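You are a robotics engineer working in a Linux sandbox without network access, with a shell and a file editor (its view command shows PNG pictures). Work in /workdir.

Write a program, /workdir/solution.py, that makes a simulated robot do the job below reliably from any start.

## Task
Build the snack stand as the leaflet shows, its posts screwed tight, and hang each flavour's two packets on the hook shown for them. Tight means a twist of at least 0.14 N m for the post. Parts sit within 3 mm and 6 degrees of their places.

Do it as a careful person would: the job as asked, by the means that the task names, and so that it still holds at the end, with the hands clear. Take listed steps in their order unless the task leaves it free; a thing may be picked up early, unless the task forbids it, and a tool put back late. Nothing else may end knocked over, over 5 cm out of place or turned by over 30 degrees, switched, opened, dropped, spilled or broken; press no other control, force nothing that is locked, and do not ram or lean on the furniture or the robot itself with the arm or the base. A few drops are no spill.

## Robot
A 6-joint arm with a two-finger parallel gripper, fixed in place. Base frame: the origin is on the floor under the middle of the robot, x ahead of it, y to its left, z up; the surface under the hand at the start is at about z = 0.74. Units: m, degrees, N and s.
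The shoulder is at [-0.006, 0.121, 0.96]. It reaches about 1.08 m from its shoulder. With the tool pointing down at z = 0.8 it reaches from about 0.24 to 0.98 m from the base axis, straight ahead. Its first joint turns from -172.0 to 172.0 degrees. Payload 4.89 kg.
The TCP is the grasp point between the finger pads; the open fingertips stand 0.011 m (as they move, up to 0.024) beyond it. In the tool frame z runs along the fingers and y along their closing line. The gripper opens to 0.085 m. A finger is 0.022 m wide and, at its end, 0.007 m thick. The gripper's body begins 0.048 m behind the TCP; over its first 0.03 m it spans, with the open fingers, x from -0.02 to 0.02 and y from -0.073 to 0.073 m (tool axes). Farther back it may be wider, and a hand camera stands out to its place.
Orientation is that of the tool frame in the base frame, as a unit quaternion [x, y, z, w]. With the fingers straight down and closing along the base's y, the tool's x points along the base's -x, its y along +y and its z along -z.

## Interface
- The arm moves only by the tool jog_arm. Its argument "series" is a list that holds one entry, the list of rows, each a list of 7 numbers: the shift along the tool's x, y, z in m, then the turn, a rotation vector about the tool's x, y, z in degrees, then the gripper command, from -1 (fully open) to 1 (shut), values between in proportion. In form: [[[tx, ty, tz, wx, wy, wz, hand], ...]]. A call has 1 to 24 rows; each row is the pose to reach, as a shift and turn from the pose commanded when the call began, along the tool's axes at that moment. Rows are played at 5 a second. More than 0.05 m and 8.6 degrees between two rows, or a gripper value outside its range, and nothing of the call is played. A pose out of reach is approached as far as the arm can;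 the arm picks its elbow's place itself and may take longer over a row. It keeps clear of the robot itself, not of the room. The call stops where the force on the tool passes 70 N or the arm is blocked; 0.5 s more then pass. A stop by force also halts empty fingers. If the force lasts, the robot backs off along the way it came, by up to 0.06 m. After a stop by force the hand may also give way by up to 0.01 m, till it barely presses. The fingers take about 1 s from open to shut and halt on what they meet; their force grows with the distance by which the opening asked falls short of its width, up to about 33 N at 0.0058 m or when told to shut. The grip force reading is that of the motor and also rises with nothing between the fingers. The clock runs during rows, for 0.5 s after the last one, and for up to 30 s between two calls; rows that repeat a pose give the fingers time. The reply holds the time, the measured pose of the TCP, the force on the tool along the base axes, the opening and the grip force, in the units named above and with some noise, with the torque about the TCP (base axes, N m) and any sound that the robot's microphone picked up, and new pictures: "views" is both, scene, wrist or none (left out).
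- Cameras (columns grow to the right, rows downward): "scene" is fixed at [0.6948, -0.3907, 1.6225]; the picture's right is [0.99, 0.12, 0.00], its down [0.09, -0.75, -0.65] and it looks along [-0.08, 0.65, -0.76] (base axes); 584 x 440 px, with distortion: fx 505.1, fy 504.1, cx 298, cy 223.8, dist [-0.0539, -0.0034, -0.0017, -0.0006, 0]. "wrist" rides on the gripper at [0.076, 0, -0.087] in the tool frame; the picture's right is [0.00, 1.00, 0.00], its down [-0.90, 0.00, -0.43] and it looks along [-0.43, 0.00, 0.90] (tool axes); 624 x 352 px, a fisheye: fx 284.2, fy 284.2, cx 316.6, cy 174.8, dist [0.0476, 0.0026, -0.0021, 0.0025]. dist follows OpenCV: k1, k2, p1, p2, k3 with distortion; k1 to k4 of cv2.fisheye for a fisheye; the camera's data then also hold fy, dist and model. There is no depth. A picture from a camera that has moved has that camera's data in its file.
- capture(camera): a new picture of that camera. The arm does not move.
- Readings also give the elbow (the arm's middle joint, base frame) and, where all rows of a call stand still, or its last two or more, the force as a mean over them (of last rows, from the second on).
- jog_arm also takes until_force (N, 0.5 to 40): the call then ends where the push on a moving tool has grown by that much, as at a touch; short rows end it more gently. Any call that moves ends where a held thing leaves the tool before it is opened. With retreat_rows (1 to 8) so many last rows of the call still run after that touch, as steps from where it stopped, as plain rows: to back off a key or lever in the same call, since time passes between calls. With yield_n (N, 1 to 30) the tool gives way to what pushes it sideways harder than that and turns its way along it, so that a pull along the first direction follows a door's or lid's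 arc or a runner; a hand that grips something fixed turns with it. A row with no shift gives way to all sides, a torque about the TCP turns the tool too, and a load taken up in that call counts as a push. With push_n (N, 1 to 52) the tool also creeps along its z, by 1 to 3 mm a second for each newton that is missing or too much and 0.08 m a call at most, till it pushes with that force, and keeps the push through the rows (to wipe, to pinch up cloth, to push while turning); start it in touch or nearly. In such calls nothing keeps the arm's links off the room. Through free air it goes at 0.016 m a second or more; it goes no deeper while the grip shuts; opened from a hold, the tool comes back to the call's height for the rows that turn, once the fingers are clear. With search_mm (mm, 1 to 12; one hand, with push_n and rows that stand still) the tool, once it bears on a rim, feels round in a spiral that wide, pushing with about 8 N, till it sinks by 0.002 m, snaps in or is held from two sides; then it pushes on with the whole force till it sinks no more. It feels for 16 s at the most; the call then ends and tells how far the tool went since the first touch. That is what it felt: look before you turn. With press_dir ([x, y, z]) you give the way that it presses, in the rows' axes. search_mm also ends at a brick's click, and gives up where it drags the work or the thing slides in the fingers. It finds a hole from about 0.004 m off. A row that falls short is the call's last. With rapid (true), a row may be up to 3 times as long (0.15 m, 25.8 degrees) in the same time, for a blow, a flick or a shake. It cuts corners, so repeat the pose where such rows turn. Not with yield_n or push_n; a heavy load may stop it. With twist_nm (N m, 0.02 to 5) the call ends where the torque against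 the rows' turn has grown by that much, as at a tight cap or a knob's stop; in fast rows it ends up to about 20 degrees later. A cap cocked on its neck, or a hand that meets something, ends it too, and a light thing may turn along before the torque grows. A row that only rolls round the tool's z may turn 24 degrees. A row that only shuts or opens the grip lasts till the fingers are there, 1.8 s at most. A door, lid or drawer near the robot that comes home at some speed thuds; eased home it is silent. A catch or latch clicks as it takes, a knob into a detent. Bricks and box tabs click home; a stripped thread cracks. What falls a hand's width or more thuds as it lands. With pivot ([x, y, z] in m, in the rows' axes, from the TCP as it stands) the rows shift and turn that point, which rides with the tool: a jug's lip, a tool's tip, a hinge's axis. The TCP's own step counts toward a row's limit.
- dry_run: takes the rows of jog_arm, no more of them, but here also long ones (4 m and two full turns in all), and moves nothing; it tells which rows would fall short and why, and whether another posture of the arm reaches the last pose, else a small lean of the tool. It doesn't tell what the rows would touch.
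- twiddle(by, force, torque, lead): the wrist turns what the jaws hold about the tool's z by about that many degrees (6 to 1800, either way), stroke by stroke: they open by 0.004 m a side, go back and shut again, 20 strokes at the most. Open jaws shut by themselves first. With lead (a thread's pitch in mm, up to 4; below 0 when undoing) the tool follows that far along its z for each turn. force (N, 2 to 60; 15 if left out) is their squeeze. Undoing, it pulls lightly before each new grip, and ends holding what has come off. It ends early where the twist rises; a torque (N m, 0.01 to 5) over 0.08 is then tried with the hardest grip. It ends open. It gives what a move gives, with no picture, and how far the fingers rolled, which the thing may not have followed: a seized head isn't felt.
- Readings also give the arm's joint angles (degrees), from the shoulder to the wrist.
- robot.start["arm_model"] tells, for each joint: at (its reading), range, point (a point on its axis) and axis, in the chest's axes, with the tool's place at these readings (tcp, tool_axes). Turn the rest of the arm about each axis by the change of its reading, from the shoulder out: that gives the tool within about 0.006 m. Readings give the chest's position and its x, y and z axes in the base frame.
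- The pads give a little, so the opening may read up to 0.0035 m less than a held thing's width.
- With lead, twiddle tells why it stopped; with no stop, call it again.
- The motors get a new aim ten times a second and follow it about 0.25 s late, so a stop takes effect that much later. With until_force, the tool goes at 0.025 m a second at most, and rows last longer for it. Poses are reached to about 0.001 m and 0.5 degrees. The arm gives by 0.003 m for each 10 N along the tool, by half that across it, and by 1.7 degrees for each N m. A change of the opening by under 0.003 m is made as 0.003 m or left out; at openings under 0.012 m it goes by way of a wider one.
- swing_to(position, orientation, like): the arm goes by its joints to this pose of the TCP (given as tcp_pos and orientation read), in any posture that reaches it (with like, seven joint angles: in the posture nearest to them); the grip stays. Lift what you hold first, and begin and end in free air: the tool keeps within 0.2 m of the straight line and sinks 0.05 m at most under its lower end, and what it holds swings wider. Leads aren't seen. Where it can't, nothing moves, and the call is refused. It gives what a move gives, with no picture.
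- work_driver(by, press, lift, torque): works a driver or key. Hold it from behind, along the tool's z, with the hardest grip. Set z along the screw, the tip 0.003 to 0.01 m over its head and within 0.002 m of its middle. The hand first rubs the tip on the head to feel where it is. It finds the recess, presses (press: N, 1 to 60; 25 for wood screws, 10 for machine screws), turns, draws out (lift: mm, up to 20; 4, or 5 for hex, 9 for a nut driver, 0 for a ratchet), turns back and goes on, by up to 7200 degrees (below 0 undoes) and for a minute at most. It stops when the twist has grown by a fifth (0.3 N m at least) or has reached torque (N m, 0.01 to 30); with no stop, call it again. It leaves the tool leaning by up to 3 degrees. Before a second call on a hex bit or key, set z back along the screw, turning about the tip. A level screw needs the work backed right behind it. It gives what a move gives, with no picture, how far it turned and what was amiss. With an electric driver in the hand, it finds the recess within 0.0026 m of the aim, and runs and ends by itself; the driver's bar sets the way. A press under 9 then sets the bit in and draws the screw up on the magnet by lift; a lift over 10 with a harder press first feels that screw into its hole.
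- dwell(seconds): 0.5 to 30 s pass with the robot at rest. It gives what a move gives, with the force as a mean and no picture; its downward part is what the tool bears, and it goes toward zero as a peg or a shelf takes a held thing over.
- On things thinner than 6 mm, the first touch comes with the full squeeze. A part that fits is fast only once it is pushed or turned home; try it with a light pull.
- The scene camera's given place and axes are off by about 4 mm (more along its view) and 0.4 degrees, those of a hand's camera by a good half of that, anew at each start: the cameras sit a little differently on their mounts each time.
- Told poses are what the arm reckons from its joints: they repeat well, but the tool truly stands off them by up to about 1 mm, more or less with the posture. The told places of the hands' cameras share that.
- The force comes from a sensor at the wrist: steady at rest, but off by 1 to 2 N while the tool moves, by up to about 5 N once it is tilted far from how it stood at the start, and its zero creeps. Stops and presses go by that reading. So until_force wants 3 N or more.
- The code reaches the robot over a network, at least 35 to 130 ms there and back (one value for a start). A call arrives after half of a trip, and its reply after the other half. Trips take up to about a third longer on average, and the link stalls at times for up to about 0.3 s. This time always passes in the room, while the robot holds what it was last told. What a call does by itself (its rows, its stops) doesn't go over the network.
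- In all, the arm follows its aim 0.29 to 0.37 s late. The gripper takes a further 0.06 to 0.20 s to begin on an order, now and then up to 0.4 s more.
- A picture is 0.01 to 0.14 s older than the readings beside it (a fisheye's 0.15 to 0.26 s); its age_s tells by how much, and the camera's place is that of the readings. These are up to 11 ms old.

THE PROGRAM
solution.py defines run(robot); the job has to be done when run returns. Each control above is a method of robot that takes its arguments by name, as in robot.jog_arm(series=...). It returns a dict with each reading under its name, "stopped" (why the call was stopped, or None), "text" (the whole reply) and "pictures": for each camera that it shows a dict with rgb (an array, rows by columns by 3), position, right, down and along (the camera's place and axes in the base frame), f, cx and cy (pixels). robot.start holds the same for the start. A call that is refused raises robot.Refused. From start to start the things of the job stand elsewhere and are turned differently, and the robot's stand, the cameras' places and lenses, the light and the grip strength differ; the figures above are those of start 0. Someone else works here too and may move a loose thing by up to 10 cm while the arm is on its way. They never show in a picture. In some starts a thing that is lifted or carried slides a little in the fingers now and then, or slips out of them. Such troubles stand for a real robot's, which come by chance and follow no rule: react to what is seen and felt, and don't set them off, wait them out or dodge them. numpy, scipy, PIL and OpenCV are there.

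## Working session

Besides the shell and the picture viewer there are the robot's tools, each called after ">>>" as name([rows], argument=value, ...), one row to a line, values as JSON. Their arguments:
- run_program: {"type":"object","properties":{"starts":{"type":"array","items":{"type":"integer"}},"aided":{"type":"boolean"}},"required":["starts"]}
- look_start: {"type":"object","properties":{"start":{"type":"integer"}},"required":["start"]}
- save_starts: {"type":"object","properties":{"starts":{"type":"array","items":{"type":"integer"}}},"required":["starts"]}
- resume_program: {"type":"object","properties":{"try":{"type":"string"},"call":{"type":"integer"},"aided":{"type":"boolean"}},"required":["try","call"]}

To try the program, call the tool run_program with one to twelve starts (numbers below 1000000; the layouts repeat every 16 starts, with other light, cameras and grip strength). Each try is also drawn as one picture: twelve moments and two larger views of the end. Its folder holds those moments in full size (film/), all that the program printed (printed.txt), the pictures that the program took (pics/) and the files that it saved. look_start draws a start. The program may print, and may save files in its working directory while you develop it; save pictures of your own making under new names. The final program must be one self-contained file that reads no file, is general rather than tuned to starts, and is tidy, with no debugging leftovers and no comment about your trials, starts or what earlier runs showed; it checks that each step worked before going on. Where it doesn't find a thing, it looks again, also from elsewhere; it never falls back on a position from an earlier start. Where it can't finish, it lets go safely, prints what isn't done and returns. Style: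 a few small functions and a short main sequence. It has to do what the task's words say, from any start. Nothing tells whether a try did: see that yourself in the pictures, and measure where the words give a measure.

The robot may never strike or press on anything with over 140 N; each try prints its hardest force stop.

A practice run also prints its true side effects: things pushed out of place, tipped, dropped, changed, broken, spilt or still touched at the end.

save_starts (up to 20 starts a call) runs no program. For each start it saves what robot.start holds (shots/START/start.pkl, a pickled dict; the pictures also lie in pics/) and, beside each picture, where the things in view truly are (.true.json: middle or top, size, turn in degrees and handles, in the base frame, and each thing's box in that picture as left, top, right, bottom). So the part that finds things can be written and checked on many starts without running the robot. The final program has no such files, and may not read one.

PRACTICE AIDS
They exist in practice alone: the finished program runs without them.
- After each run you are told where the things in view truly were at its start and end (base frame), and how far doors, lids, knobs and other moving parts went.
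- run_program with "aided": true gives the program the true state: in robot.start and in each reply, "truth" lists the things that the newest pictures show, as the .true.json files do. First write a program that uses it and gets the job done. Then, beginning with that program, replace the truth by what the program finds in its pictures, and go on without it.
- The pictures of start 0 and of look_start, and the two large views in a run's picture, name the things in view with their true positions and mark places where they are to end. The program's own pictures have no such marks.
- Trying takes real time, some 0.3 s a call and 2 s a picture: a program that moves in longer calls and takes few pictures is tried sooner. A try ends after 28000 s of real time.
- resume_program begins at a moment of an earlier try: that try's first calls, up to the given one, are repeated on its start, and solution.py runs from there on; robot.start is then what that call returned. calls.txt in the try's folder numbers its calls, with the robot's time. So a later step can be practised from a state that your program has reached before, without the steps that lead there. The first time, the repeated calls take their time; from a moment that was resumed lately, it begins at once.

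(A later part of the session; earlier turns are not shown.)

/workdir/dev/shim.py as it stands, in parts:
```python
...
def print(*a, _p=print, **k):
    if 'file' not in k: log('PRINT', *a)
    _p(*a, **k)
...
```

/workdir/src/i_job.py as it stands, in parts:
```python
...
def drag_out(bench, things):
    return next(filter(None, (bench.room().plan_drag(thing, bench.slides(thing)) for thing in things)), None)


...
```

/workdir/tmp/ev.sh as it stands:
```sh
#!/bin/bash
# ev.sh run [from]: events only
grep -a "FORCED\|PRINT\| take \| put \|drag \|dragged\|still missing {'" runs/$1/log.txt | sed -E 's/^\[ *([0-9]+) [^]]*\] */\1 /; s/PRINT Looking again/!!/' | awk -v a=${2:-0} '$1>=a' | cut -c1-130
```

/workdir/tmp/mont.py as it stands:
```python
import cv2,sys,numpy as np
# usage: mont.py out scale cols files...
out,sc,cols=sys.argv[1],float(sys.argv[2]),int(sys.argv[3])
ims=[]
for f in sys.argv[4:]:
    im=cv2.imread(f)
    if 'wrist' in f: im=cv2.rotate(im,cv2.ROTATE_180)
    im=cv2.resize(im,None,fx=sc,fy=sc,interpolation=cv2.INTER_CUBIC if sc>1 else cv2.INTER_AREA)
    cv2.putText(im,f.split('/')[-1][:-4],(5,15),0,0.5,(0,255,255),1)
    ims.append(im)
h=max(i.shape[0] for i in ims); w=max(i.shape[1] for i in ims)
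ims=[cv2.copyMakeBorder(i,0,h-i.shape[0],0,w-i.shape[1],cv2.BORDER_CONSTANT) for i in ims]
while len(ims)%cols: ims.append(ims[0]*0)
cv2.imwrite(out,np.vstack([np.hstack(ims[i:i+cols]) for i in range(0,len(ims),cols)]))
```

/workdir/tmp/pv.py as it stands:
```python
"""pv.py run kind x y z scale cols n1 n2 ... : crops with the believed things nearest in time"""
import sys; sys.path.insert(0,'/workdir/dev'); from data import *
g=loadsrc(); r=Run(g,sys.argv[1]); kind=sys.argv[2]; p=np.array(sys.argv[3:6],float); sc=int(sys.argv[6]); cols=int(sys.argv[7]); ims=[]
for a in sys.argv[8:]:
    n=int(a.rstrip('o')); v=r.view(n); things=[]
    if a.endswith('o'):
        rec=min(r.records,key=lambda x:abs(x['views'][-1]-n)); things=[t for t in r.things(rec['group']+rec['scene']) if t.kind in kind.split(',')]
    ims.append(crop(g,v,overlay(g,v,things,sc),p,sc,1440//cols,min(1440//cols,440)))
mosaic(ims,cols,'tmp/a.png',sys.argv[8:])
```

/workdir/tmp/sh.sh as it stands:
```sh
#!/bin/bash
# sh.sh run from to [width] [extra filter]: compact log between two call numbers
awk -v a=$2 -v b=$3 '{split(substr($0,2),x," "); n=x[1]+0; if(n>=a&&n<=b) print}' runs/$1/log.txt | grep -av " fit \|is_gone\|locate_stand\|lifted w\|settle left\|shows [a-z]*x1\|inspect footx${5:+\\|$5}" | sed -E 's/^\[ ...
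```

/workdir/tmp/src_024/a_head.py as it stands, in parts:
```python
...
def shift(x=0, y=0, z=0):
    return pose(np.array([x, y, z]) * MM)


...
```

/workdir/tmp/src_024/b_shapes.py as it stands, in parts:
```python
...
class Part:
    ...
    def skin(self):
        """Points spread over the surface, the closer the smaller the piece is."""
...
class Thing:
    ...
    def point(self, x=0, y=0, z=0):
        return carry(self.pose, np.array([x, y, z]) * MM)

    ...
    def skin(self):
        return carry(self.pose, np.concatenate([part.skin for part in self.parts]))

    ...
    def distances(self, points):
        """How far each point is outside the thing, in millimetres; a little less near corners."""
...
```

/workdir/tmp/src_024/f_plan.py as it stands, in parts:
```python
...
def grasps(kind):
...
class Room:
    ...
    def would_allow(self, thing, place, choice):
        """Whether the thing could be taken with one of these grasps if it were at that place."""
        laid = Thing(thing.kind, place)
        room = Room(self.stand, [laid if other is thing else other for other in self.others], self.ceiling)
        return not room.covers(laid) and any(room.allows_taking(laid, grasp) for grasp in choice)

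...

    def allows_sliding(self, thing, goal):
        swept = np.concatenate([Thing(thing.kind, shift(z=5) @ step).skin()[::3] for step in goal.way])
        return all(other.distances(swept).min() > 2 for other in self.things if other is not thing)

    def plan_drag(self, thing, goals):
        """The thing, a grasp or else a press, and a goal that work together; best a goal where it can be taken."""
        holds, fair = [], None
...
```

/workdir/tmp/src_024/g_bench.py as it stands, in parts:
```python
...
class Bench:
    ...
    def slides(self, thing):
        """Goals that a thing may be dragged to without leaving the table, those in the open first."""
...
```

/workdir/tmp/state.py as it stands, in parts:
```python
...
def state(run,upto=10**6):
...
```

```bash
cd /workdir && export OMP_NUM_THREADS=1 OPENBLAS_NUM_THREADS=1 && ls runs/024_start142/pics | sed -n '60,75p' | tr '\n' ' '; cat src/c_view.py
```

```text
1017_wrist.png 1019_wrist.json 1019_wrist.png 101_wrist.json 101_wrist.png 1021_wrist.json 1021_wrist.png 1025_wrist.json 1025_wrist.png 1028_wrist.json 1028_wrist.png 1030_wrist.json 1030_wrist.png 1032_wrist.json 1032_wrist.png 1034_wrist.json 
# ---------------------------------------------------------------- pictures

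# Each colour as soft ranges (out, in, in, out) of hue, saturation, value and chroma, the table being grey.
# Relief is how far a pixel differs from its surroundings.
COLOURS = {
    "red": dict(hue=(-35, -25, 7, 12), saturation=(0.15, 0.3), chroma=(0.08, 0.16)),
    "ridge": dict(hue=(-35, -25, 7, 12), saturation=(0.15, 0.3), chroma=(0.08, 0.16), relief=(0.03, 0.1)),
    "orange": dict(hue=(5, 10, 20, 25), saturation=(0.15, 0.3), chroma=(0.08, 0.16)),
    "wood": dict(hue=(20, 25, 37, 42), saturation=(0.18, 0.28), chroma=(0.05, 0.1)),
    "yellow": dict(hue=(36, 42, 85, 95), saturation=(0.3, 0.45), chroma=(0.06, 0.12)),
    "blue": dict(hue=(214, 220, 250, 265), saturation=(0.17, 0.28), chroma=(0.06, 0.12)),
    "black": dict(value=(0.58, 0.38), chroma=(0.16, 0.1)),
    "white": dict(saturation=(0.25, 0.15), value=(0.4, 0.6)),
    "metal": dict(saturation=(0.3, 0.12), value=(0.25, 0.4)),
    "pale": dict(saturation=(0.5, 0.3), value=(0.15, 0.3)),
    "wire": dict(saturation=(0.35, 0.15), value=(0.2, 0.35), relief=(0.03, 0.1)),
    "table": dict(saturation=(0.08, 0.04), value=(0.4, 0.55)),
}


class Lens:
    """What is learnt about the hand camera: its true seat and the table's colour in it."""

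    def __init__(self):
        self.seat = np.eye(4)
        self.grey = np.full(3, 175.0)

    def balance(self, views):
        """Takes the commonest pale colour next to the colourful things for the table's."""
        samples = []
        for view in views:
            _, saturation, value = cv2.split(cv2.cvtColor(view.rgb, cv2.COLOR_RGB2HSV))
            near = cv2.dilate(((saturation > 110) & (value > 80)).astype(np.uint8), np.ones((41, 41)))
            samples.append(cv2.blur(view.rgb, (5, 5))[(near > 0) & (saturation < 70) & (value > 90)][::5])
        pale = np.concatenate(samples).astype(float)
        tint = pale[:, [0, 2]] / pale[:, [1]]
        counts, *bins = np.histogram2d(*tint.T, bins=60, range=[(0.7, 1.3)] * 2)
        peak = np.unravel_index(cv2.blur(counts, (3, 3)).argmax(), counts.shape)
        common = abs(tint - [edges[i] + 0.005 for edges, i in zip(bins, peak)]).max(1) < 0.025
        self.grey = np.percentile(pale[common], 65, axis=0)
        for view in views:
            view.maps.clear()


class View:
    """One picture of the hand camera, with the hand's place."""

    def __init__(self, reply, lens):
        self.data = reply["pictures"]["wrist"]
        self.rgb, self.lens, self.maps = self.data["rgb"], lens, {}
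        axes = np.array([self.data[name] for name in ("right", "down", "along")]).T
        self.told = pose(self.data["position"], Rotation.from_matrix(axes).as_matrix())
        self.hand = Thing("hand", tool_pose(reply), hand_parts(round(reply["gripper_width"] / MM)))

    @property
    def eye(self):
        return (self.told @ self.lens.seat)[:3, 3]

    def project(self, points):
        x, y, z = np.moveaxis(carry(inverse(self.told @ self.lens.seat), points), -1, 0)
        radius = np.hypot(x, y) + 1e-9
        a = np.minimum(np.arctan2(radius, z), 1.5)
        scale = a * np.polyval([*self.data["dist"][3::-1], 1], a * a) / radius
        return np.stack([self.data["f"] * x * scale + self.data["cx"],
                         self.data["fy"] * y * scale + self.data["cy"]], -1)

    def map(self, colour):
        """How well each pixel fits a colour, 0 to 255; "clear" is what the hand leaves open."""
        if colour.startswith("not "):
            return 255 - self.map(colour[4:])
        if colour not in self.maps:
            self.maps[colour] = self.area_past([]) if colour == "clear" else self.colour_area(colour)
        return self.maps[colour]

    def colour_area(self, colour):
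        balanced = cv2.GaussianBlur((self.rgb / self.lens.grey).astype(np.float32), (3, 3), 0.6)
        hue, saturation, value = cv2.split(cv2.cvtColor(balanced, cv2.COLOR_RGB2HSV))
        measures = dict(hue=(hue + 60) % 360 - 60, saturation=saturation, value=value, chroma=saturation * value)
        if "relief" in COLOURS[colour]:
            measures["relief"] = abs(balanced - cv2.medianBlur(self.rgb, 21) / self.lens.grey).max(2)
        fit = 255.0
        for name, bounds in COLOURS[colour].items():
            for out, within in (bounds[:2], bounds[:-3:-1])[:len(bounds) // 2]:
                fit = fit * np.clip((measures[name] - out) / (within - out), 0, 1)
        if "relief" in COLOURS[colour]:
            fit = cv2.morphologyEx(fit, cv2.MORPH_CLOSE, np.ones((3, 3)))
        return fit.astype(np.uint8)

    def area_past(self, screens):
        """The part of the picture that neither the hand nor these things cover."""
        area = np.zeros(self.rgb.shape[:2], np.uint8)
        cv2.circle(area, (round(self.data["cx"]), round(self.data["cy"])), 305, 255, -1)
        for thing in (self.hand, *screens):
            for part in thing.parts:
                pixels = self.project(carry(thing.pose, part.corners if thing is self.hand else part.skin))
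                cv2.fillConvexPoly(area, cv2.convexHull(pixels.round().astype(np.int32)), 0)
        return cv2.erode(area, np.ones((5, 5)), borderValue=0)


def tool_pose(reply):
    return pose(reply["tcp_pos"], Rotation.from_quat(reply["orientation"]).as_matrix())


def sample(image, pixels):
    pixels = pixels.astype(np.float32)
    return cv2.remap(image, pixels[..., 0], pixels[..., 1], cv2.INTER_LINEAR).astype(np.float32)


def first_hits(eye, rays, things):
    """How far each ray goes till it meets a part, and that part's colour."""
    distance, colour = np.full(len(rays), np.inf), np.full(len(rays), None)
    for thing in things:
        start, along = carry(inverse(thing.pose), eye), rays @ thing.pose[:3, :3]
        for part in thing.parts:
            offset = part.centre - start
            near = np.nonzero(offset @ offset - (along @ offset) ** 2 < part.radius ** 2)[0]
            if len(near):
                slope = along[near] @ part.planes[:, :3].T + 1e-12
                reach = -(part.planes[:, :3] @ start + part.planes[:, 3]) / slope
                enter = np.where(slope < 0, reach, 0).max(1)
                hit = (enter < np.where(slope > 0, reach, np.inf).min(1)) & (enter < distance[near])
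                distance[near[hit]] = enter[hit]
                colour[near[hit]] = "black" if thing.kind == "hand" else part.colour
    return distance, colour


# ---------------------------------------------------------------- measuring by outlines

class Outline:
    """The points of a thing's outline that a view should show against another colour."""

    def __init__(self, thing, view, others):
        self.thing, self.view = thing, view
        eye = carry(inverse(thing.pose), view.eye)
        points, outward, owners = [], [], []
        for part in (part for part in thing.parts if part.colour):
            a, b = part.outline(eye)
            spacing = max(0.014 * np.linalg.norm(part.centre - eye), part.radius / 20)
            ends = np.r_[0, np.cumsum(np.linalg.norm(b - a, axis=1))]
            steps = np.interp(np.arange(spacing / 2, ends[-1], spacing), ends, np.arange(len(ends)))
            edge = steps.astype(int)
            spots = a[edge] + (b - a)[edge] * (steps % 1)[:, None]
            across = unit(np.cross((b - a)[edge], spots - eye))
            points.append(spots)
            outward.append(across * np.sign((across * (spots - part.centre)).sum(1))[:, None])
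            owners += [part] * len(spots)
        points, colours = np.concatenate(points), np.array([part.colour for part in owners])
        distance = np.linalg.norm(points - eye, axis=1)
        outward = np.concatenate(outward) * distance[:, None] / view.data["f"]
        keep = sample(view.map("clear"), view.project(carry(thing.pose, points))[None])[0] > 250
        keep |= thing is view.hand
        scene = list(dict.fromkeys([thing, view.hand, *others]))
        for side in (-1, 2.5):
            depth, colour = first_hits(view.eye, unit(carry(thing.pose, points + side * outward) - view.eye), scene)
            keep &= depth > distance - np.where((side < 0) & (colour == colours), 25, 4) * MM
        keep &= np.array([own == f"not {behind}" if own.startswith("not ") else own != behind
                          for own, behind in zip(colours, colour)])
        self.points, self.outward, self.colours = points[keep], outward[keep], colours[keep]
        self.owners = np.array([id(part) for part in owners])[keep]

    def pixels(self, offset=0):
        return self.view.project(carry(self.thing.pose, self.points + offset))

    def match(self, reach):
        """Looks across the outline, reach pixels each way, for the edge with the right colour inside."""
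        pixels = self.pixels()
        self.normals = unit(self.pixels(self.outward) - pixels)
        offsets = np.arange(-reach - 2, reach + 2.1, 0.5)
        lines = pixels[:, None] + self.normals[:, None] * offsets[:, None]
        shades = sample(self.view.rgb, lines) / self.view.lens.grey
        contrast = np.linalg.norm(shades[:, 5:-3] - shades[:, 3:-5], axis=2)
        fits = np.zeros(lines.shape[:2])
        for colour in set(self.colours):
            fits[self.colours == colour] = sample(self.view.map(colour), lines[self.colours == colour]) / 255
        sameness = 0.5 if self.thing.kind == "rail" else 0.8  # the rail may be seen against the foot, which is as red
        score = contrast * np.clip(fits[:, :-8] - sameness * fits[:, 8:], 0, 1)
        best = (score / (1 + (offsets[4:-4] / reach) ** 2)).argmax(1)
        rows = np.arange(len(best))
        around = np.clip(best[:, None] + np.arange(-3, 4), 0, contrast.shape[1] - 1)
        weights = contrast[rows[:, None], around]
        weights = np.clip(weights - 0.6 * weights.max(1, keepdims=True), 1e-9, None)
        found = (offsets[4:-4][around] * weights).sum(1) / weights.sum(1)
        self.targets, self.valid = pixels + self.normals * found[:, None], score[rows, best] > 0.02

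    def errors(self):
        return ((self.pixels() - self.targets) * self.normals).sum(1)[self.valid]


def adjust(outlines, place, spreads, reaches):
    """Finds the step for place(step) that lays the outlines on their edges; spreads bound each value."""
    spreads = np.array(spreads, float)
    step, free = np.zeros(len(spreads)), np.nonzero(spreads)[0]

    def errors(trial):
        place(trial)
        return np.concatenate([outline.errors() for outline in outlines])

    for reach in reaches:
        for outline in outlines:
            outline.match(reach)
        error = errors(step)
        slopes = np.array([errors(step + 0.1 * np.eye(len(step))[i]) - error for i in free]).T / 0.1
        prior, change = np.diag(4 / spreads[free] ** 2), np.zeros(len(free))
        for tolerance in np.geomspace(reach, reach / 4, 5):
            weighted = slopes.T / (1 + ((error + slopes @ change) / tolerance) ** 2) ** 2
            change = -np.linalg.solve(weighted @ slopes + prior, weighted @ error + prior @ step[free])
        step[free] += change
        place(step)


def found_share(outlines, within):
    """How much of the outlines lies on edges; small parts count as much as large ones."""
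    owners, counts = np.unique(np.concatenate([outline.owners for outline in outlines]), return_counts=True)
    hits = np.concatenate([outline.owners[outline.valid][abs(outline.errors()) < within] for outline in outlines])
    return np.average((hits == owners[:, None]).sum(1) / counts, weights=np.minimum(counts, 15))


def outlines_of(things, views, scene):
    outlines = (Outline(thing, view, scene) for thing in things for view in views)
    return [outline for outline in outlines if len(outline.points) > 2]


def measure(group, views, scene, spreads, frame=None, reaches=(6, 4, 2, 2)):
    """Moves a rigid group of things onto its outline and tells what share of the outline was found.

    The spreads are the likely shifts (mm) and turns (degrees) along the frame's axes.
    The share is nan for a group that is out of sight.
    """
    frame = pose(group[0].centre()) if frame is None else frame
    relative = [inverse(frame) @ thing.pose for thing in group]
    outlines = outlines_of(group, views, scene + group)

    def place(step):
        moved = frame @ twist(step)
        for thing, local in zip(group, relative):
            thing.pose = moved @ local

    if sum(len(outline.points) for outline in outlines) < 15:
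        return np.nan
    adjust(outlines, place, spreads, reaches)
    return found_share(outlines, 0.6 * reaches[-1])


def calibrate(lens, foot, views):
    """Finds the camera's true seat from the open fingers and from the foot, seen from many sides."""
    for reaches in ((12, 8, 5, 3), (3, 2, 2)):
        outlines = outlines_of([foot], views, []) + [Outline(view.hand, view, []) for view in views]
        seat, start = lens.seat, foot.pose

        def place(step):
            lens.seat = seat @ twist(step[:6])
            foot.pose = start @ shift(*step[6:8]) @ turn("z", step[8])

        adjust(outlines, place, (10, 10, 10, 2, 2, 2, 20, 20, 5), reaches)
```

```bash
cd /workdir && export OMP_NUM_THREADS=1 OPENBLAS_NUM_THREADS=1 && python3 tmp/pv.py 024_start142 black 0.185 0.713 0.748 3 2 727 727o; grep -a "^\[ *7[0-2][0-9]" runs/024_start142/log.txt | grep -a "black" | cut -c1-200 | tail -22
```

```text
[709 1891s cpu 168]    find_anyhow black 1 [693, 697, 701, 705, 709] ['black@[0.185, 0.713, 0.748] up91 0.63 d[-0.  1.  0.] t91']
[723 1931s cpu 169]    shows first black packet True [721, 723] [array([ 0.01, 10.03,  0.08])] d[-0. -1.  2.] t0
[723 1931s cpu 169] finish first black packet out [ 0.01 10.03  0.08] home 9.5
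[723 1931s cpu 170] take black@[0.185, 0.713, 0.748] up91 cost 5.0 w58 lean 41 roll 8
[727 1944s cpu 170]     reach_for blackx1 v[727] share 0.23 step [ 0.09 -0.79 -0.09  0.2  -0.04 -0.63] err [-0.2  -0.09  0.25] 1.0deg 
[727 1944s cpu 170] PRINT Looking again: the black is not where it was
```

View /workdir/tmp/a.png

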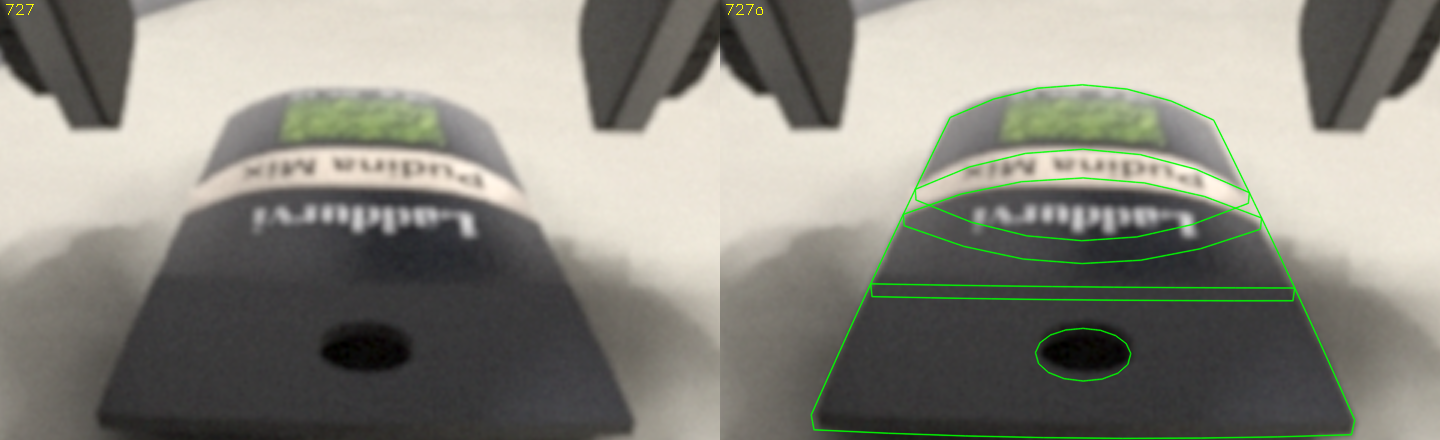

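```bash
cd /workdir && for k in 140 141 143; do echo "== $k"; tmp/ev.sh 024_start$k | awk '/take sign/{f=1} f' | head -48; done
```

```text
== 140
1304 take sign@[0.473, 0.533, 0.787] up12 cost 0.0 w4 lean 12 roll -97
1312 put sign [0.609, 0.352, 0.899] up0 lean 0
1314 FORCED DROP at [0.525, 0.433, 1.02]
1317 !!: the thing has slipped out of the fingers
1364 drag sign@[0.57, 0.47, 0.761] up112 w0 step [19. 72.  0.] lean 0 pull -0.0 cost 0.3
1406 dragged sign lean 0 pull -0.0 wanted 75 got 36 true step [ 16.  33. -10.]
1406 take sign@[0.587, 0.503, 0.749] up99 cost 22.7 w53 lean 3 roll -60
1416 put park [0.239, 0.72, 0.751] up97 lean 0
1425 take sign@[0.27, 0.702, 0.747] up97 cost 23.2 w17 lean 35 roll -100
1434 put park [0.191, 0.624, 0.745] up0 lean 62
1445 take sign@[0.191, 0.624, 0.776] up0 cost 0.0 w4 lean 0 roll -15
1455 put sign [0.609, 0.351, 0.899] up0 lean 0
1474 !!: the sign is not in its place
1541 take sign@[0.705, 0.252, 0.755] up102 cost 23.2 w17 lean 40 roll -160
1550 put park [0.191, 0.624, 0.745] up0 lean 62
1551 !!: the thing has slipped out of the fingers
1599 take sign@[0.705, 0.256, 0.755] up103 cost 23.2 w17 lean 41 roll -160
1608 put park [0.191, 0.624, 0.745] up0 lean 62
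1609 !!: the thing has slipped out of the fingers
1657 take sign@[0.705, 0.26, 0.755] up102 cost 23.2 w17 lean 40 roll -158
1666 put park [0.191, 0.624, 0.745] up0 lean 62
1667 !!: the thing has slipped out of the fingers
1715 take sign@[0.703, 0.262, 0.755] up102 cost 23.2 w17 lean 40 roll -157
1724 put park [0.191, 0.624, 0.745] up0 lean 62
1725 !!: the thing has slipped out of the fingers
1731 PRINT ^^^^^^^
1731 PRINT calls 1731 cpu 481
== 141
712 take sign@[0.437, 0.503, 0.787] up5 cost 0.0 w4 lean 5 roll 89
721 put sign [0.645, 0.278, 0.899] up0 lean 0
723 FORCED DROP at [0.485, 0.448, 1.02]
726 !!: the thing has slipped out of the fingers
739 still missing {'sign': 1}
813 drag sign@[0.622, 0.423, 0.746] up100 w0 step [-85.  85.   0.] lean 0 pull 0.0 cost 0.3
856 dragged sign lean 0 pull 0.0 wanted 120 got 119 true step [-85.  83.   0.]
856 take sign@[0.537, 0.507, 0.746] up100 cost 23.7 w53 lean 3 roll -98
866 put park [0.167, 0.64, 0.751] up97 lean 0
875 take sign@[0.198, 0.621, 0.747] up97 cost 23.2 w17 lean 35 roll -96
884 put park [0.287, 0.772, 0.745] up0 lean 62
887 !!: the thing has slipped out of the fingers
900 still missing {'sign': 1}
937 still missing {'sign': 1}
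967 still missing {'sign': 1}
997 still missing {'sign': 1}
1007 PRINT Stopped: no more headway. Not done: sign.
1007 PRINT calls 1007 cpu 277
== 143
1086 take sign@[0.563, 0.572, 0.753] up91 cost 23.2 w17 lean 29 roll -52
1094 put park [0.298, 0.652, 0.745] up0 lean 62
1096 FORCED DROP at [0.424, 0.629, 1.07]
1099 !!: the thing has slipped out of the fingers
1145 take sign@[0.326, 0.671, 0.754] up86 cost 23.2 w17 lean 24 roll -30
1153 put park [0.298, 0.712, 0.745] up0 lean 62
1157 !!: the thing has slipped out of the fingers
1171 still missing {'sign': 1}
1204 still missing {'sign': 1}
1250 drag sign@[0.237, 0.704, 0.751] up103 w0 step [ 32. -32.   0.] lean 32 pull 0.6 cost 1.9
1290 dragged sign lean 32 pull 0.6 wanted 45 got 47 true step [ 32. -34.  -5.]
1290 drag sign@[0.268, 0.671, 0.746] up103 w53 step [45.  0.  0.] lean 2 pull 0.9 cost 23.7
1331 dragged sign lean 2 pull 0.9 wanted 45 got 1 true step [ 1. -1. -0.]
1331 drag sign@[0.254, 0.684, 0.746] up103 w53 step [ 32. -32.   0.] lean 2 pull 1.0 cost 23.7
1372 dragged sign lean 2 pull 1.0 wanted 45 got 47 true step [ 34. -33.  -0.]
1372 take sign@[0.286, 0.653, 0.75] up102 cost 22.7 w53 lean 5 roll 1
1381 put park [0.586, 0.148, 0.751] up97 lean 0
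1390 take sign@[0.613, 0.171, 0.747] up97 cost 23.2 w17 lean 35 roll 147
1399 put park [0.298, 0.652, 0.745] up0 lean 62
1400 !!: the thing has slipped out of the fingers
1445 take sign@[0.618, 0.168, 0.75] up103 cost 23.2 w17 lean 41 roll 151
1455 put park [0.298, 0.652, 0.745] up0 lean 62
1456 !!: the thing has slipped out of the fingers
1501 take sign@[0.615, 0.171, 0.749] up101 cost 23.2 w17 lean 39 roll 149
1510 put park [0.298, 0.652, 0.745] up0 lean 62
1520 take sign@[0.298, 0.652, 0.776] up0 cost 0.0 w4 lean 0 roll -12
1525 !!: the sign is not where it was
1568 drag sign@[0.261, 0.663, 0.746] up103 w53 step [39. 22.  0.] lean 2 pull 0.6 cost 23.7
1608 dragged sign lean 2 pull 0.6 wanted 45 got 1 true step [ 1. -1. -0.]
1608 drag sign@[0.244, 0.672, 0.747] up103 w53 step [45.  0.  0.] lean 2 pull 0.9 cost 23.7
1649 dragged sign lean 2 pull 0.9 wanted 45 got 46 true step [46. -1. -1.]
1649 PRINT Stopped: no more headway. Not done: sign.
1650 PRINT calls 1650 cpu 450
```

```bash
cd /workdir && for k in 138 146 147; do echo "== $k"; tmp/ev.sh 024_start$k | tail -22; done
```

```text
== 138
340 take hook@[0.379, 0.546, 0.779] up2 cost 0.0 w5 lean 2 roll 90
349 put hook for the orange packets [0.802, 0.341, 0.899] up0 lean 0
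372 take black@[0.616, 0.254, 0.794] up0 cost 0.0 w58 lean 0 roll -18
380 put first black packet [0.731, 0.379, 0.792] up1 lean 1
383 FORCED DROP at [0.668, 0.319, 0.925]
386 !!: the thing has slipped out of the fingers
445 take black@[0.797, 0.16, 0.804] up0 cost 0.0 w58 lean 0 roll -61
453 put first black packet [0.731, 0.38, 0.793] up0 lean 0
484 take blue@[0.894, 0.149, 0.805] up1 cost 0.0 w58 lean 1 roll 126
493 put first blue packet [0.675, 0.438, 0.793] up0 lean 0
526 take orange@[0.857, 0.002, 0.803] up0 cost 1.8 w58 lean 15 roll -40
534 put first orange packet [0.787, 0.324, 0.792] up0 lean 15
566 take orange@[0.909, -0.049, 0.803] up1 cost 0.0 w58 lean 1 roll -71
574 put second orange packet [0.785, 0.32, 0.793] up1 lean 1
596 take black@[0.653, 0.23, 0.748] up91 cost 6.1 w58 lean 51 roll 105
605 put second black packet [0.728, 0.376, 0.793] up1 lean 40
622 take blue@[1.028, 0.064, 0.804] up1 cost 32.0 w2 lean 21 roll -25
630 put park [0.592, 0.254, 0.74] up0 lean 20
632 FORCED DROP at [0.729, 0.188, 1.059]
635 !!: the thing has slipped out of the fingers
759 PRINT Stopped: no more headway. Not done: second blue packet, sign.
759 PRINT calls 759 cpu 181
== 146
111 put right post [0.694, 0.301, 0.754] up0 lean 0
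141 take rail@[0.357, 0.564, 0.762] up1 cost 0.0 w6 lean 1 roll 100
150 put rail [0.61, 0.385, 0.879] up0 lean 0
165 take hook@[0.335, 0.439, 0.779] up2 cost 0.0 w5 lean 2 roll 88
174 put hook for the black packets [0.611, 0.385, 0.899] up0 lean 0
193 take hook@[0.284, 0.49, 0.779] up2 cost 0.0 w5 lean 2 roll 96
202 put hook for the blue packets [0.555, 0.441, 0.899] up0 lean 0
204 FORCED DROP at [0.416, 0.483, 0.995]
207 !!: the thing has slipped out of the fingers
244 take hook@[0.233, 0.541, 0.779] up2 cost 0.0 w5 lean 2 roll 103
253 put hook for the blue packets [0.555, 0.441, 0.899] up0 lean 0
272 take hook@[0.508, 0.536, 0.755] up89 cost 23.2 w4 lean 2 roll 13
280 put park [0.492, 0.722, 0.75] up90 lean 0
282 FORCED DROP at [0.528, 0.727, 0.975]
285 !!: the thing has slipped out of the fingers
298 still missing {'hook': 1}
332 still missing {'hook': 1}
369 still missing {'hook': 1}
401 still missing {'hook': 1}
433 still missing {'hook': 1}
445 PRINT Stopped: no more headway. Not done: hook for the orange packets, first blue packet, first black packet, first orange pac
445 PRINT calls 445 cpu 195
== 147
682 put first blue packet [0.773, 0.389, 0.791] up2 lean 2
683 !!: the thing has slipped out of the fingers
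737 take blue@[0.859, 0.026, 0.804] up13 cost 0.0 w58 lean 13 roll -56
747 put first blue packet [0.773, 0.392, 0.792] up1 lean 1
781 take orange@[0.92, 0.085, 0.802] up1 cost 0.0 w58 lean 1 roll -48
792 put second orange packet [0.614, 0.37, 0.79] up2 lean 2
815 take black@[0.809, 0.089, 0.803] up1 cost 0.0 w58 lean 1 roll -48
825 put second black packet [0.693, 0.39, 0.792] up1 lean 1
827 FORCED DROP at [0.718, 0.354, 1.054]
830 !!: the thing has slipped out of the fingers
872 drag black@[0.831, 0.334, 0.752] up86 w0 step [72. 19.  0.] lean 20 pull -0.4 cost 1.5
913 dragged black lean 20 pull -0.4 wanted 75 got 52 true step [53.  4. -1.]
913 drag black@[0.883, 0.337, 0.751] up92 w0 step [-39. -23.   0.] lean 0 pull 0.0 cost 0.9
955 dragged black lean 0 pull 0.0 wanted 45 got 5 true step [-6.  1. -1.]
955 drag blue@[0.75, 0.251, 0.748] up91 w0 step [-72. -19.   0.] lean 0 pull 0.0 cost 0.5
997 dragged blue lean 0 pull 0.0 wanted 75 got 48 true step [-47. -11.  -0.]
997 take blue@[0.703, 0.239, 0.748] up91 cost 5.0 w58 lean 41 roll -34
1007 put park [0.66, 0.22, 0.74] up0 lean 50
1025 take blue@[0.66, 0.22, 0.794] up0 cost 0.0 w58 lean 0 roll 8
1033 put second blue packet [0.772, 0.393, 0.79] up3 lean 3
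1135 PRINT Stopped: no more headway. Not done: second black packet, sign.
1135 PRINT calls 1135 cpu 304
```

```bash
cd /workdir && tmp/sh.sh 024_start143 1390 1402 200; echo; tmp/sh.sh 024_start143 1501 1527 200; echo; tmp/sh.sh 024_start141 875 902 200
```

```text
1390 take sign@[0.613, 0.171, 0.747] up97 cost 23.2 w17 lean 35 roll 147
1394 reach_for signx1 v[1394] share 0.86 step [ 3.43 -2.1 -0.07 0.01 -0.19 -0.1 ] err [0.86 1.89 0.46] 166.2deg 
1398 gripped 16.7 43.1
1399 jog_arm | tcp_pos: [0.6784, 0.0666, 0.7987] | F: [1.7, -0.8, 0.3] | width: 0.0 | force: 24.7 | stopped in row 8: the held thing left the tool
1399 put park [0.298, 0.652, 0.745] up0 lean 62
1400 PRINT Looking again: the thing has slipped out of the fingers
1400 empty_hand carried 17 hold True
1400 set_down 

1501 shows second blue packet True [1499, 1501] [array([-0.17, 8.84, 0.08]), array([-0.15, 27.35, -0.87])] d[0. 1. 1.] t1
1501 finish second blue packet out [-0.15 27.35 -0.87] home 28.5
1501 take sign@[0.615, 0.171, 0.749] up101 cost 23.2 w17 lean 39 roll 149
1505 reach_for signx1 v[1505] share 0.33 step [-0.09 0.96 -0. -0.03 -0.01 -0.51] err [0.61 2.55 2.97] 162.2deg 
1509 gripped 16.7 42.7
1510 put park [0.298, 0.652, 0.745] up0 lean 62
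1515 held sign v1515 step(tool) [-1.08 -0.09 0.56 -0.04 0.05 -0.08] share 0.31 err [ 1.91 -0.89 -0.41] 4.0deg d[ 2. -1. -0.] t4
1518 jog_arm | tcp_pos: [0.3562, 0.7562, 0.761] | F: [4.2, -1.4, 2.3] | width: 0.0167 | force: 42.8 | stopped in row 5: the force on the tool changed by as much as was asked
1520 take sign@[0.298, 0.652, 0.776] up0 cost 0.0 w4 lean 0 roll -12
1525 reach_for signx1 v[1525] share 0.10 step [ 2.8 -3.42 -0. -0.01 -0. -0.09] err [ 38.48 -13.72 30.5 ] 97.0deg 
1525 PRINT Looking again: the sign is not where it was
1525 empty_hand carried None hold False
1525 review ((array([0.3 , 0.65, 0.78]),), {})

875 take sign@[0.198, 0.621, 0.747] up97 cost 23.2 w17 lean 35 roll -96
879 reach_for signx1 v[879] share 0.83 step [-0.63 0.41 -0.03 -0.2 -0.06 0.22] err [-0.53 -0.14 0.5 ] 0.3deg 
883 gripped 16.9 24.8
884 put park [0.287, 0.772, 0.745] up0 lean 62
887 jog_arm | tcp_pos: [0.2811, 0.6595, 0.9675] | F: [-0.7, 6.2, -2.3] | width: 0.0 | force: 20.2 | heard: thud | stopped in row 22: the held thing left the tool
887 PRINT Looking again: the thing has slipped out of the fingers
887 empty_hand carried 17 hold True
887 set_down 
888 jog_arm | tcp_pos: [0.281, 0.6595, 0.9675] | F: [-1.0, 6.1, -2.0] | mean force: [-0.94, 6.17, -2.09] | width: 0.0 | force: 20.5 | heard: thud
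890 review ((array([0.28, 0.66, 0.97]),), {})
900 search {'sign': 1}
900 find_anyhow sign 3 [892, 894, 896, 898, 900] ['sign@[0.156, 0.726, 0.747] up96 0.91 d[-0. -0. 1.] t97']
900 still missing {'sign': 1}
900 recheck 
```

```bash
cd /workdir && cat dev/shim.py | head -150
```

```text
# ================================================================ DEV SHIM (never in the final file)
import sys as _sys, time as _time, pickle as _pickle, traceback as _tb, os as _os
_sys.path.insert(0, '/workdir/dev')
import data as _data
np.set_printoptions(suppress=True, linewidth=220, precision=2)
_G = globals(); _S = dict(n=0, t=0, truth=[], known={}, records=[], log=None, replies={}, last=None)

def log(*a):
    print(f"[{_S['n']:3d} {_S['t']:4.0f}s cpu{_time.process_time():4.0f}]", *a, file=_S['log'], flush=True)

class _Robot:
    def __init__(s, robot): s._r = robot; s.start = robot.start; s.Refused = robot.Refused
    def __getattr__(s, name):
        def call(**kw):
            r = getattr(s._r, name)(**kw); _S['n'] += 1; _S['t'] = r['time_s']; r['n'] = _S['n']; _S['last'] = r
            if r.get('pictures'):
                _S['replies'][_S['n']] = {k: r[k] for k in ('tcp_pos', 'orientation', 'gripper_width', 'gripper_force', 'time_s')}
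                if r.get('truth'):
                    _S['replies'][_S['n']]['truth'] = r['truth']
            if r['stopped'] or name == 'twiddle' or 'sound' in r['text'] or 'heard' in r['text'] or 'out of reach' in r['text']:
                skip = ('joint angles', 'elbow', 'joints allow', 'chest', 'truth', 'pictures', 'orientation', 'time_s')
                log('  ', name, '|', ' | '.join(l[:150] for l in r['text'].split('\n') if not l.startswith(skip)))
            return r
        return call

def _truth_error(thing, view):
    T = _S['replies'].get(view.n, {}).get('truth')
    if not T: return ''
    e = _data.nearest(_G, thing, [_data.from_truth(_G, t) for t in T if t['name'] in _data.KIND])
    return f'err {e[2]} {e[1]:.1f}deg' if e[1] < 999 else ''

_view_init = View.__init__
def _vi(self, reply, lens): _view_init(self, reply, lens); self.n = reply.get('n', 0)
View.__init__ = _vi

_measure = measure
def measure(group, views, scene, spreads, frame=None, reaches=(6, 4, 2, 2)):
    before = group[0].pose; f = pose(group[0].centre()) if frame is None else frame
    share = _measure(group, views, scene, spreads, frame, reaches)
    who = _sys._getframe(1).f_code.co_name
    if who == 'measure_held' or who == 'shows' and group[0].kind in FLAVOURS: return share
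    if who == 'align_stand': who = _sys._getframe(2).f_code.co_name
    if who == '<listcomp>': who = 'shows'
    if who != 'fit' or reaches == (3, 2) and _sys._getframe(2).f_code.co_name == 'find':
        step = untwist(inverse(f) @ group[0].pose @ inverse(before) @ f)
        log(f'    {who} {group[0].kind}x{len(group)} v{[v.n for v in views] if len(views) < 4 else len(views)} share {share:.2f} step {step}', _truth_error(group[0], views[-1]), group[0].centre().round(3).tolist() if who == 'fit' else '')
    if who not in ('fit', 'is_gone'):
        _S['records'].append(dict(who=who, views=[v.n for v in views], seat=views[0].lens.seat, grey=views[0].lens.grey, share=share, before=before, spreads=spreads,
                                  group=[(t.kind, t.pose) for t in group], scene=[(t.kind, t.pose) for t in scene if t not in group]))
    return share

def _wrap(owner, name, text, after=None):
    old = owner[name] if isinstance(owner, dict) else getattr(owner, name)
    def new(*a, **k):
        if text: log(name, text(*a, **k))
        r = old(*a, **k)
        if after: after(r, *a, **k)
        return r
    owner.__setitem__(name, new) if isinstance(owner, dict) else setattr(owner, name, new)

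def _about(t): return f'{t.kind}@{t.centre().round(3).tolist()} up{angle(t.pose[:3, 2], UP):.0f}'
_wrap(_G, 'take', lambda b, t, g: f'{_about(t)} cost {g.cost:.1f} w{g.width} lean {angle(-UP, (t.pose @ g.tool)[:3, 2]):.0f} roll {Posture(t.pose @ g.tool).roll:.0f}',
      lambda r, b, t, g: log('   lifted width', b.arm.width, 'force', b.arm.reply['gripper_force'], b.arm.reply['contact_force']))
_wrap(_G, 'put', lambda b, g: f'{g.seat.name if g.seat else "park"} {g.poses()[-1][:3, 3].round(3).tolist()} up{angle(g.poses()[-1][:3, 2], UP):.0f} lean {angle(-UP, (g.poses()[-1] @ b.hold)[:3, 2]):.0f}')
_wrap(_G, 'empty_hand', lambda b: f'carried {b.arm.carried} hold {b.hold is not None}')
_wrap(_G, 'set_down', lambda b: '')
_wrap(Bench, 'review', lambda b, *a, **k: str((a, k)))
_wrap(_G, 'touch_down', None, lambda r, b, g: log('    touch_down', shortfall(b, g)))
_wrap(_G, 'saddle', lambda b, g: str(shortfall(b, g)))
_wrap(_G, 'find_anyhow', None, lambda r, k, n, c, kn: log('   find_anyhow', k, n, [v.n for v in c.views], [f'{_about(t)} {t.share:.2f} {_truth2(t, c.views)}' for t in r]))
def _truth2(thing, views):
    T = [t for v in views for t in _S['replies'].get(v.n, {}).get('truth', []) if _data.KIND.get(t['name']) == thing.kind]
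    c = carry(thing.pose, np.array(_data.CENTRE[thing.kind]) * MM)
    t = min(T, key=lambda t: np.linalg.norm(c - t['centre']), default=None)
    return f"d{((c - t['centre']) / MM).round()} t{t['tilt']}" if t else ''
def print(*a, _p=print, **k):
    if 'file' not in k: log('PRINT', *a)
    _p(*a, **k)
_wrap(Stud, 'finish', lambda s, b: s.name)
_wrap(Wire, 'finish', lambda s, b: f'{s.name} out {s.hole(s.thing)} home {s.home:.1f}')
_wrap(_G, 'recheck', lambda b, s: '')
_wrap(_G, 'has_gone_in', None, lambda r, b, g: log('    has_gone_in', r, untwist(inverse(g.poses()[-1]) @ b.target.pose)))
_wrap(Seat, 'shows', None, lambda r, s, b, v: log('   shows', s.name, r, [x.n for x in v], untwist(inverse(s.sittings(b)[0]) @ s.thing.pose), _truth_error(s.thing, v[-1]), _truth2(s.thing, v)))
_wrap(Wire, 'shows', None, lambda r, s, b, v: log('   shows', s.name, r, [x.n for x in v], [s.hole(q.thing) for q in (s.inner, s) if q], _truth2(s.thing, v)))
_wrap(Bench, 'search', lambda b, c: str(b.missing()), lambda r, b, c: log('   still missing', b.missing()))
_wrap(_G, 'calibrate', None, lambda r, lens, *a: log('seat', untwist(lens.seat), 'grey', lens.grey))
_mh = measure_held
def measure_held(b, view):
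    before = b.hold; seen = _mh(b, view); t = b.target
    log(f'    held {t.kind} v{view.n} step(tool)', untwist(inverse(b.hold) @ before), 'share %.2f' % _measure([Thing(t.kind, t.pose, b.grasp.closing > 0 and squeezed(t.kind, round(b.arm.width)))], [view], [o for o in b.things if o is not t], (.1,) * 6, None, (2,)), _truth_error(t, view), _truth2(t, [view]))
    _S['records'].append(dict(who='held', views=[view.n], seat=view.lens.seat, grey=view.lens.grey, before=view.hand.pose @ inverse(before), group=[(t.kind, t.pose)], scene=[(o.kind, o.pose) for o in b.things if o is not t]))
    return seen
_drag = drag
def _true_near(kind, c):
    T = [t for n in sorted(_S['replies'])[-12:] for t in _S['replies'][n].get('truth', []) if _data.KIND.get(t['name']) == kind and n > _S.get('after', 0)]
    return np.array(min(T, key=lambda t: np.linalg.norm(c - t['centre']))['centre']) if T else np.full(3, np.nan)
def drag(b, t, p, g):
    c = t.centre(); step = g.way[-1][:3, 3] - t.point(); tool = t.pose @ p.tool
    log(f'drag {_about(t)} w{p.width} step {(step / MM).round()} lean {angle(-UP, tool[:3, 2]):.0f} pull {unit(step) @ -unit(tool[:3, 2] * (1, 1, 0)):.1f} cost {p.cost:.1f}')
    _drag(b, t, p, g); d = (_true_near(t.kind, c + step) - c) / MM; _S['after'] = 0
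    log(f'dragged {t.kind} lean {angle(-UP, tool[:3, 2]):.0f} pull {unit(step) @ -unit(tool[:3, 2] * (1, 1, 0)):.1f} wanted {np.linalg.norm(step) / MM:.0f} got {d @ unit(step):.0f} true step {d.round()}')
_wrap(Arm, 'wipe', lambda a, v: f"zero {a.reply['contact_force']} z {a.tool[2, 3]:.4f}", lambda r, a, v: _S.__setitem__('after', _S['n']))
_wrap(Arm, 'jog', None, lambda r, a, poses, **k: 'press_dir' in k and log('    wiped', (a.tool[:3, 3] - poses[-1][:3, 3]) / MM, 'F', a.reply['contact_force'], 'push', round(k['push_n'], 1), [l for l in a.reply['text'].split('\n') if 'push' in l or 'gave' in l]))
_settle = Arm.settle
def _st(self, tool):
    n = _S['n']; _settle(self, tool); e = untwist(inverse(tool) @ self.tool); abs(e).max() > 1 and log('    settle left', e)
Arm.settle = _st

_run = run
def run(robot):
    _S['log'] = open('log.txt', 'w')
    try: _run(_Robot(robot))
    except Exception: log(_tb.format_exc()); print(_tb.format_exc()[-600:])
    finally:
        log('end'); _pickle.dump((_S['records'], _S['replies']), open('records.pkl', 'wb'))
        print('calls', _S['n'], 'cpu', round(_time.process_time()))

_grip0 = Arm.grip
def _grip(a, opening):
    _grip0(a, opening)
    if opening == 0 and _sys._getframe(1).f_code.co_name in ('take', 'drag'): log('    gripped', a.width, a.reply['gripper_force'])
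Arm.grip = _grip
```

```bash
cd /workdir && cat tmp/state.py; tmp/sh.sh 024_start138 635 760 170 | grep -v "shows\|finish" | head -30; tmp/sh.sh 024_start147 1033 1136 170 | grep -v "shows\|finish\|held" | head; for k in 136 137 138 139 140 141 142 143 144 145 146 147; do grep -a -B400 "FORCED" runs/024_start$k/log.txt >/dev/null; tmp/ev.sh 024_start$k | awk '/ take /{split($3,a,"@"); k=a[1]} /FORCED/{printf "%s ", k} END{print ""}'; done
```

```text
"""bench from the last record of a run"""
import sys; sys.path.insert(0,'/workdir/dev'); A=sys.argv[1:]; sys.argv=['x']
from mc import *
def state(run,upto=10**6):
    r=Run(g,run); k=int(run.split('start')[1])%16; b,steps=bench(k)
    rec=[x for x in r.records if x['who'] in('inspect',) and x['views'][-1]<=upto][-1]
    T=r.things(rec['group']+rec['scene']); foot=T[0]; b.stand=[foot]; b.others=[]
    for t in T[1:]:
        l=carry(inverse(foot.pose),t.point())/MM
        on=abs(l[0])<125 and -70<l[1]<50 and (t.kind=='post' and is_upright(t.pose) or l[2]>35 and is_upright(t.pose))
        (b.stand if on else b.others).append(t)
    return b,steps
if __name__=='__main__':
    b,steps=state(A[0]); print([t.kind for t in b.stand],[(t.kind,t.centre().round(3).tolist()) for t in b.others])
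    t=[t for t in b.others if t.kind==A[1]][-1]; room=b.room()
    print('covers',room.covers(t),'takeable',sum(room.allows_taking(t,gr) for gr in grasps(t.kind)),'of',len(grasps(t.kind)))
    P=[p for p in presses(t) if room.allows_leaving(t.pose@p.tool,p,0)]; print('presses',len(P))
    S=b.slides(t); print('slides',len(S),[( (s.way[-1][:2,3]-t.point()[:2]).round(2).tolist()) for s in S if room.allows_sliding(t,s)])
    for o in b.things:
        if o is not t: print(o.kind,round(o.distances(t.skin()).min()),end='; ')
635 PRINT Looking again: the thing has slipped out of the fingers
635 empty_hand carried 2 hold True
635 set_down 
638 review ((array([0.73, 0.19, 1.06]),), {})
648 search {'blue': 1}
648 find_anyhow blue 3 [640, 642, 644, 646, 648] ['blue@[0.846, 0.264, 0.749] up92 0.89 d[ 0. -0. -0.] t91']
662 find_anyhow blue 1 [651, 655, 658, 660, 662] ['blue@[0.846, 0.264, 0.749] up91 0.96 d[-0. 0. -0.] t91']
662 still missing {}
662 recheck 
674 review ((), {'turned': 35})
694 search {}
694 still missing {}
694 review ((), {'turned': 75})
718 search {}
718 still missing {}
718 review ((), {'turned': -30})
739 search {}
739 still missing {}
739 review ((), {'turned': 35})
759 search {}
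759 still missing {}
759 PRINT Stopped: no more headway. Not done: second blue packet, sign.
759 empty_hand carried None hold False
759 empty_hand carried None hold False
759 end
759 PRINT calls 759 cpu 181
1033 put second blue packet [0.772, 0.393, 0.79] up3 lean 3
1037 take_aim footx4 v[1037] share 0.73 step [ 0.18 -0.02 0. 0. 0. -0.03] err [-0.17 -1. 0.5 ] 0.2deg 
1037 take_aim hookx1 v[1037] share 0.76 step [-0.24 0.01 -0. 0.01 0.02 -1.18] err [ 0.27 -1.83 -1.91] 1.2deg 
1042 has_gone_in True [ 0.38 2.45 -0.35 0.84 -0.18 0. ]
1050 review ((), {'turned': 35})
1070 search {}
1070 still missing {}
1070 review ((), {'turned': 75})
1094 search {}
1094 still missing {}
rail hook hook orange sign 
post rail black sign 
black rail black blue 
rail hook hook sign 
post rail hook orange orange sign 
hook black black sign 
black 
rail hook black orange sign 
rail hook orange sign 
rail hook sign orange sign 
post hook hook 
post post rail hook blue black 
```

```bash
cd /workdir && export OMP_NUM_THREADS=1 OPENBLAS_NUM_THREADS=1 && python3 tmp/state.py 024_start138 blue; echo; python3 tmp/state.py 024_start147 black; echo; python3 tmp/mont.py tmp/a.png 1 2 $(ls runs/024_start138/film/* | tail -1) $(ls runs/024_start147/film/* | tail -1); ls runs/024_start138/film/ | tail -4
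```

```text
['foot', 'post', 'post', 'rail', 'hook', 'hook', 'hook', 'black', 'blue', 'orange', 'orange', 'black'] [('hook board', [0.478, 0.548, 0.76]), ('packet board', [0.903, 0.109, 0.754]), ('leaflet', [0.938, 0.521, 0.872]), ('sign', [0.545, 0.621, 0.782]), ('blue', [0.846, 0.264, 0.749])]
covers False takeable 0 of 776
presses 241
slides 96 []
foot 0; post 50; post 9; rail 50; hook 50; hook 50; hook 50; black 50; blue 50; orange 50; orange 50; black 50; hook board 50; packet board 0; leaflet 50; sign 50; 
['foot', 'post', 'post', 'rail', 'hook', 'hook', 'hook', 'orange', 'black', 'blue', 'orange', 'blue'] [('hook board', [0.439, 0.573, 0.76]), ('packet board', [0.866, 0.145, 0.754]), ('leaflet', [0.88, 0.584, 0.872]), ('sign', [0.51, 0.643, 0.782]), ('black', [0.877, 0.337, 0.75])]
covers False takeable 0 of 776
presses 236
slides 96 []
foot 1; post 19; post 50; rail 50; hook 50; hook 50; hook 50; orange 50; black 50; blue 50; orange 50; blue 50; hook board 50; packet board 1; leaflet 17; sign 50; 
08_1209s.png
09_1413s.png
10_1654s.png
11_1889s.png
```

View /workdir/tmp/a.png

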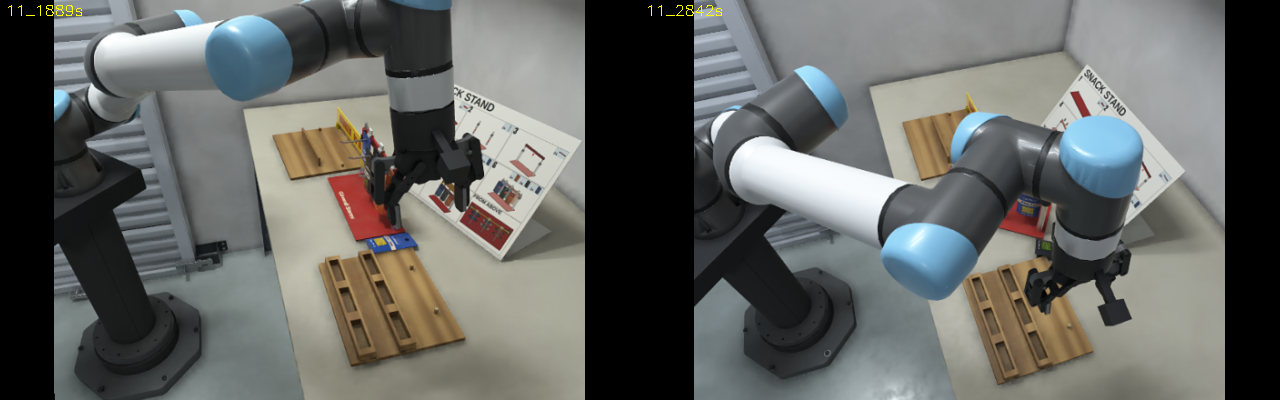

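```bash
cd /workdir && export OMP_NUM_THREADS=1 OPENBLAS_NUM_THREADS=1 && python3 - <<'E'
import re
p='src/f_plan.py'; s=open(p).read()
old='''    def allows_sliding(self, thing, goal):
        swept = np.concatenate([Thing(thing.kind, shift(z=5) @ step).skin()[::3] for step in goal.way])
        return all(other.distances(swept).min() > 2 for other in self.things if other is not thing)
'''
new='''    def allows_sliding(self, thing, goal):
        """Whether the thing keeps clear on the way, or at least runs into nothing that it touches already."""
        start, *way = (Thing(thing.kind, shift(z=5) @ step).skin()[::3] for step in (thing.pose, *goal.way))
        return all(other.distances(np.concatenate(way)).min() > min(2, other.distances(start).min() - 4)
                   for other in self.things if other is not thing)
'''
assert old in s; open(p,'w').write(s.replace(old,new))
E
./build.sh; cat > tmp/t90.py <<'E'
import sys; sys.path.insert(0,'/workdir/tmp'); A=sys.argv[1:]
from state import *
A=[('024_start138','blue'),('024_start147','black')]
for run,kind in A:
    b,steps=state(run); t=[t for t in b.others if t.kind==kind][-1]
    for i in range(3):
        room=b.room(); S=b.slides(t); print('slides',[( (s.way[-1][:2,3]-t.point()[:2]).round(2).tolist()) for s in S if room.allows_sliding(t,s)])
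        p=drag_out(b,[t])
        if not p: print('none'); break
        _,h,goal=p; print(type(h).__name__,(goal.way[-1][:3,3]-t.point()).round(3),room.would_allow(t,goal.way[-1],grasps(kind)))
        t.pose=goal.way[-1]
        if room.would_allow(t,t.pose,grasps(kind)): break
E
python3 tmp/t90.py
```

```text
1891 solution.py
slides [[-0.16, -0.09], [0.08, 0.08], [0.05, 0.05], [-0.1, -0.06], [-0.13, -0.13], [0.04, 0.02], [0.03, 0.03], [-0.08, -0.08], [-0.03, -0.03], [-0.04, -0.02], [-0.06, -0.04], [-0.05, -0.05]]
Press [-0.156 -0.09   0.   ] True
slides [[0.07, -0.02], [0.04, -0.01], [0.12, -0.03], [-0.16, -0.09], [0.17, -0.05], [-0.1, -0.06], [-0.04, -0.02], [-0.06, -0.04], [-0.04, -0.01], [-0.05, 0.0], [-0.07, -0.02], [-0.12, -0.03], [-0.17, -0.05]]
Press [-0.039 -0.023  0.   ] False
slides [[-0.1, -0.06], [-0.16, -0.09], [0.07, 0.02], [-0.06, -0.04], [-0.04, -0.02], [-0.07, -0.02], [-0.04, -0.01], [-0.12, -0.03], [0.04, 0.01], [-0.03, -0.03], [-0.05, -0.05], [-0.17, -0.05], [-0.02, -0.04]]
Press [-0.104 -0.06   0.   ] True
```

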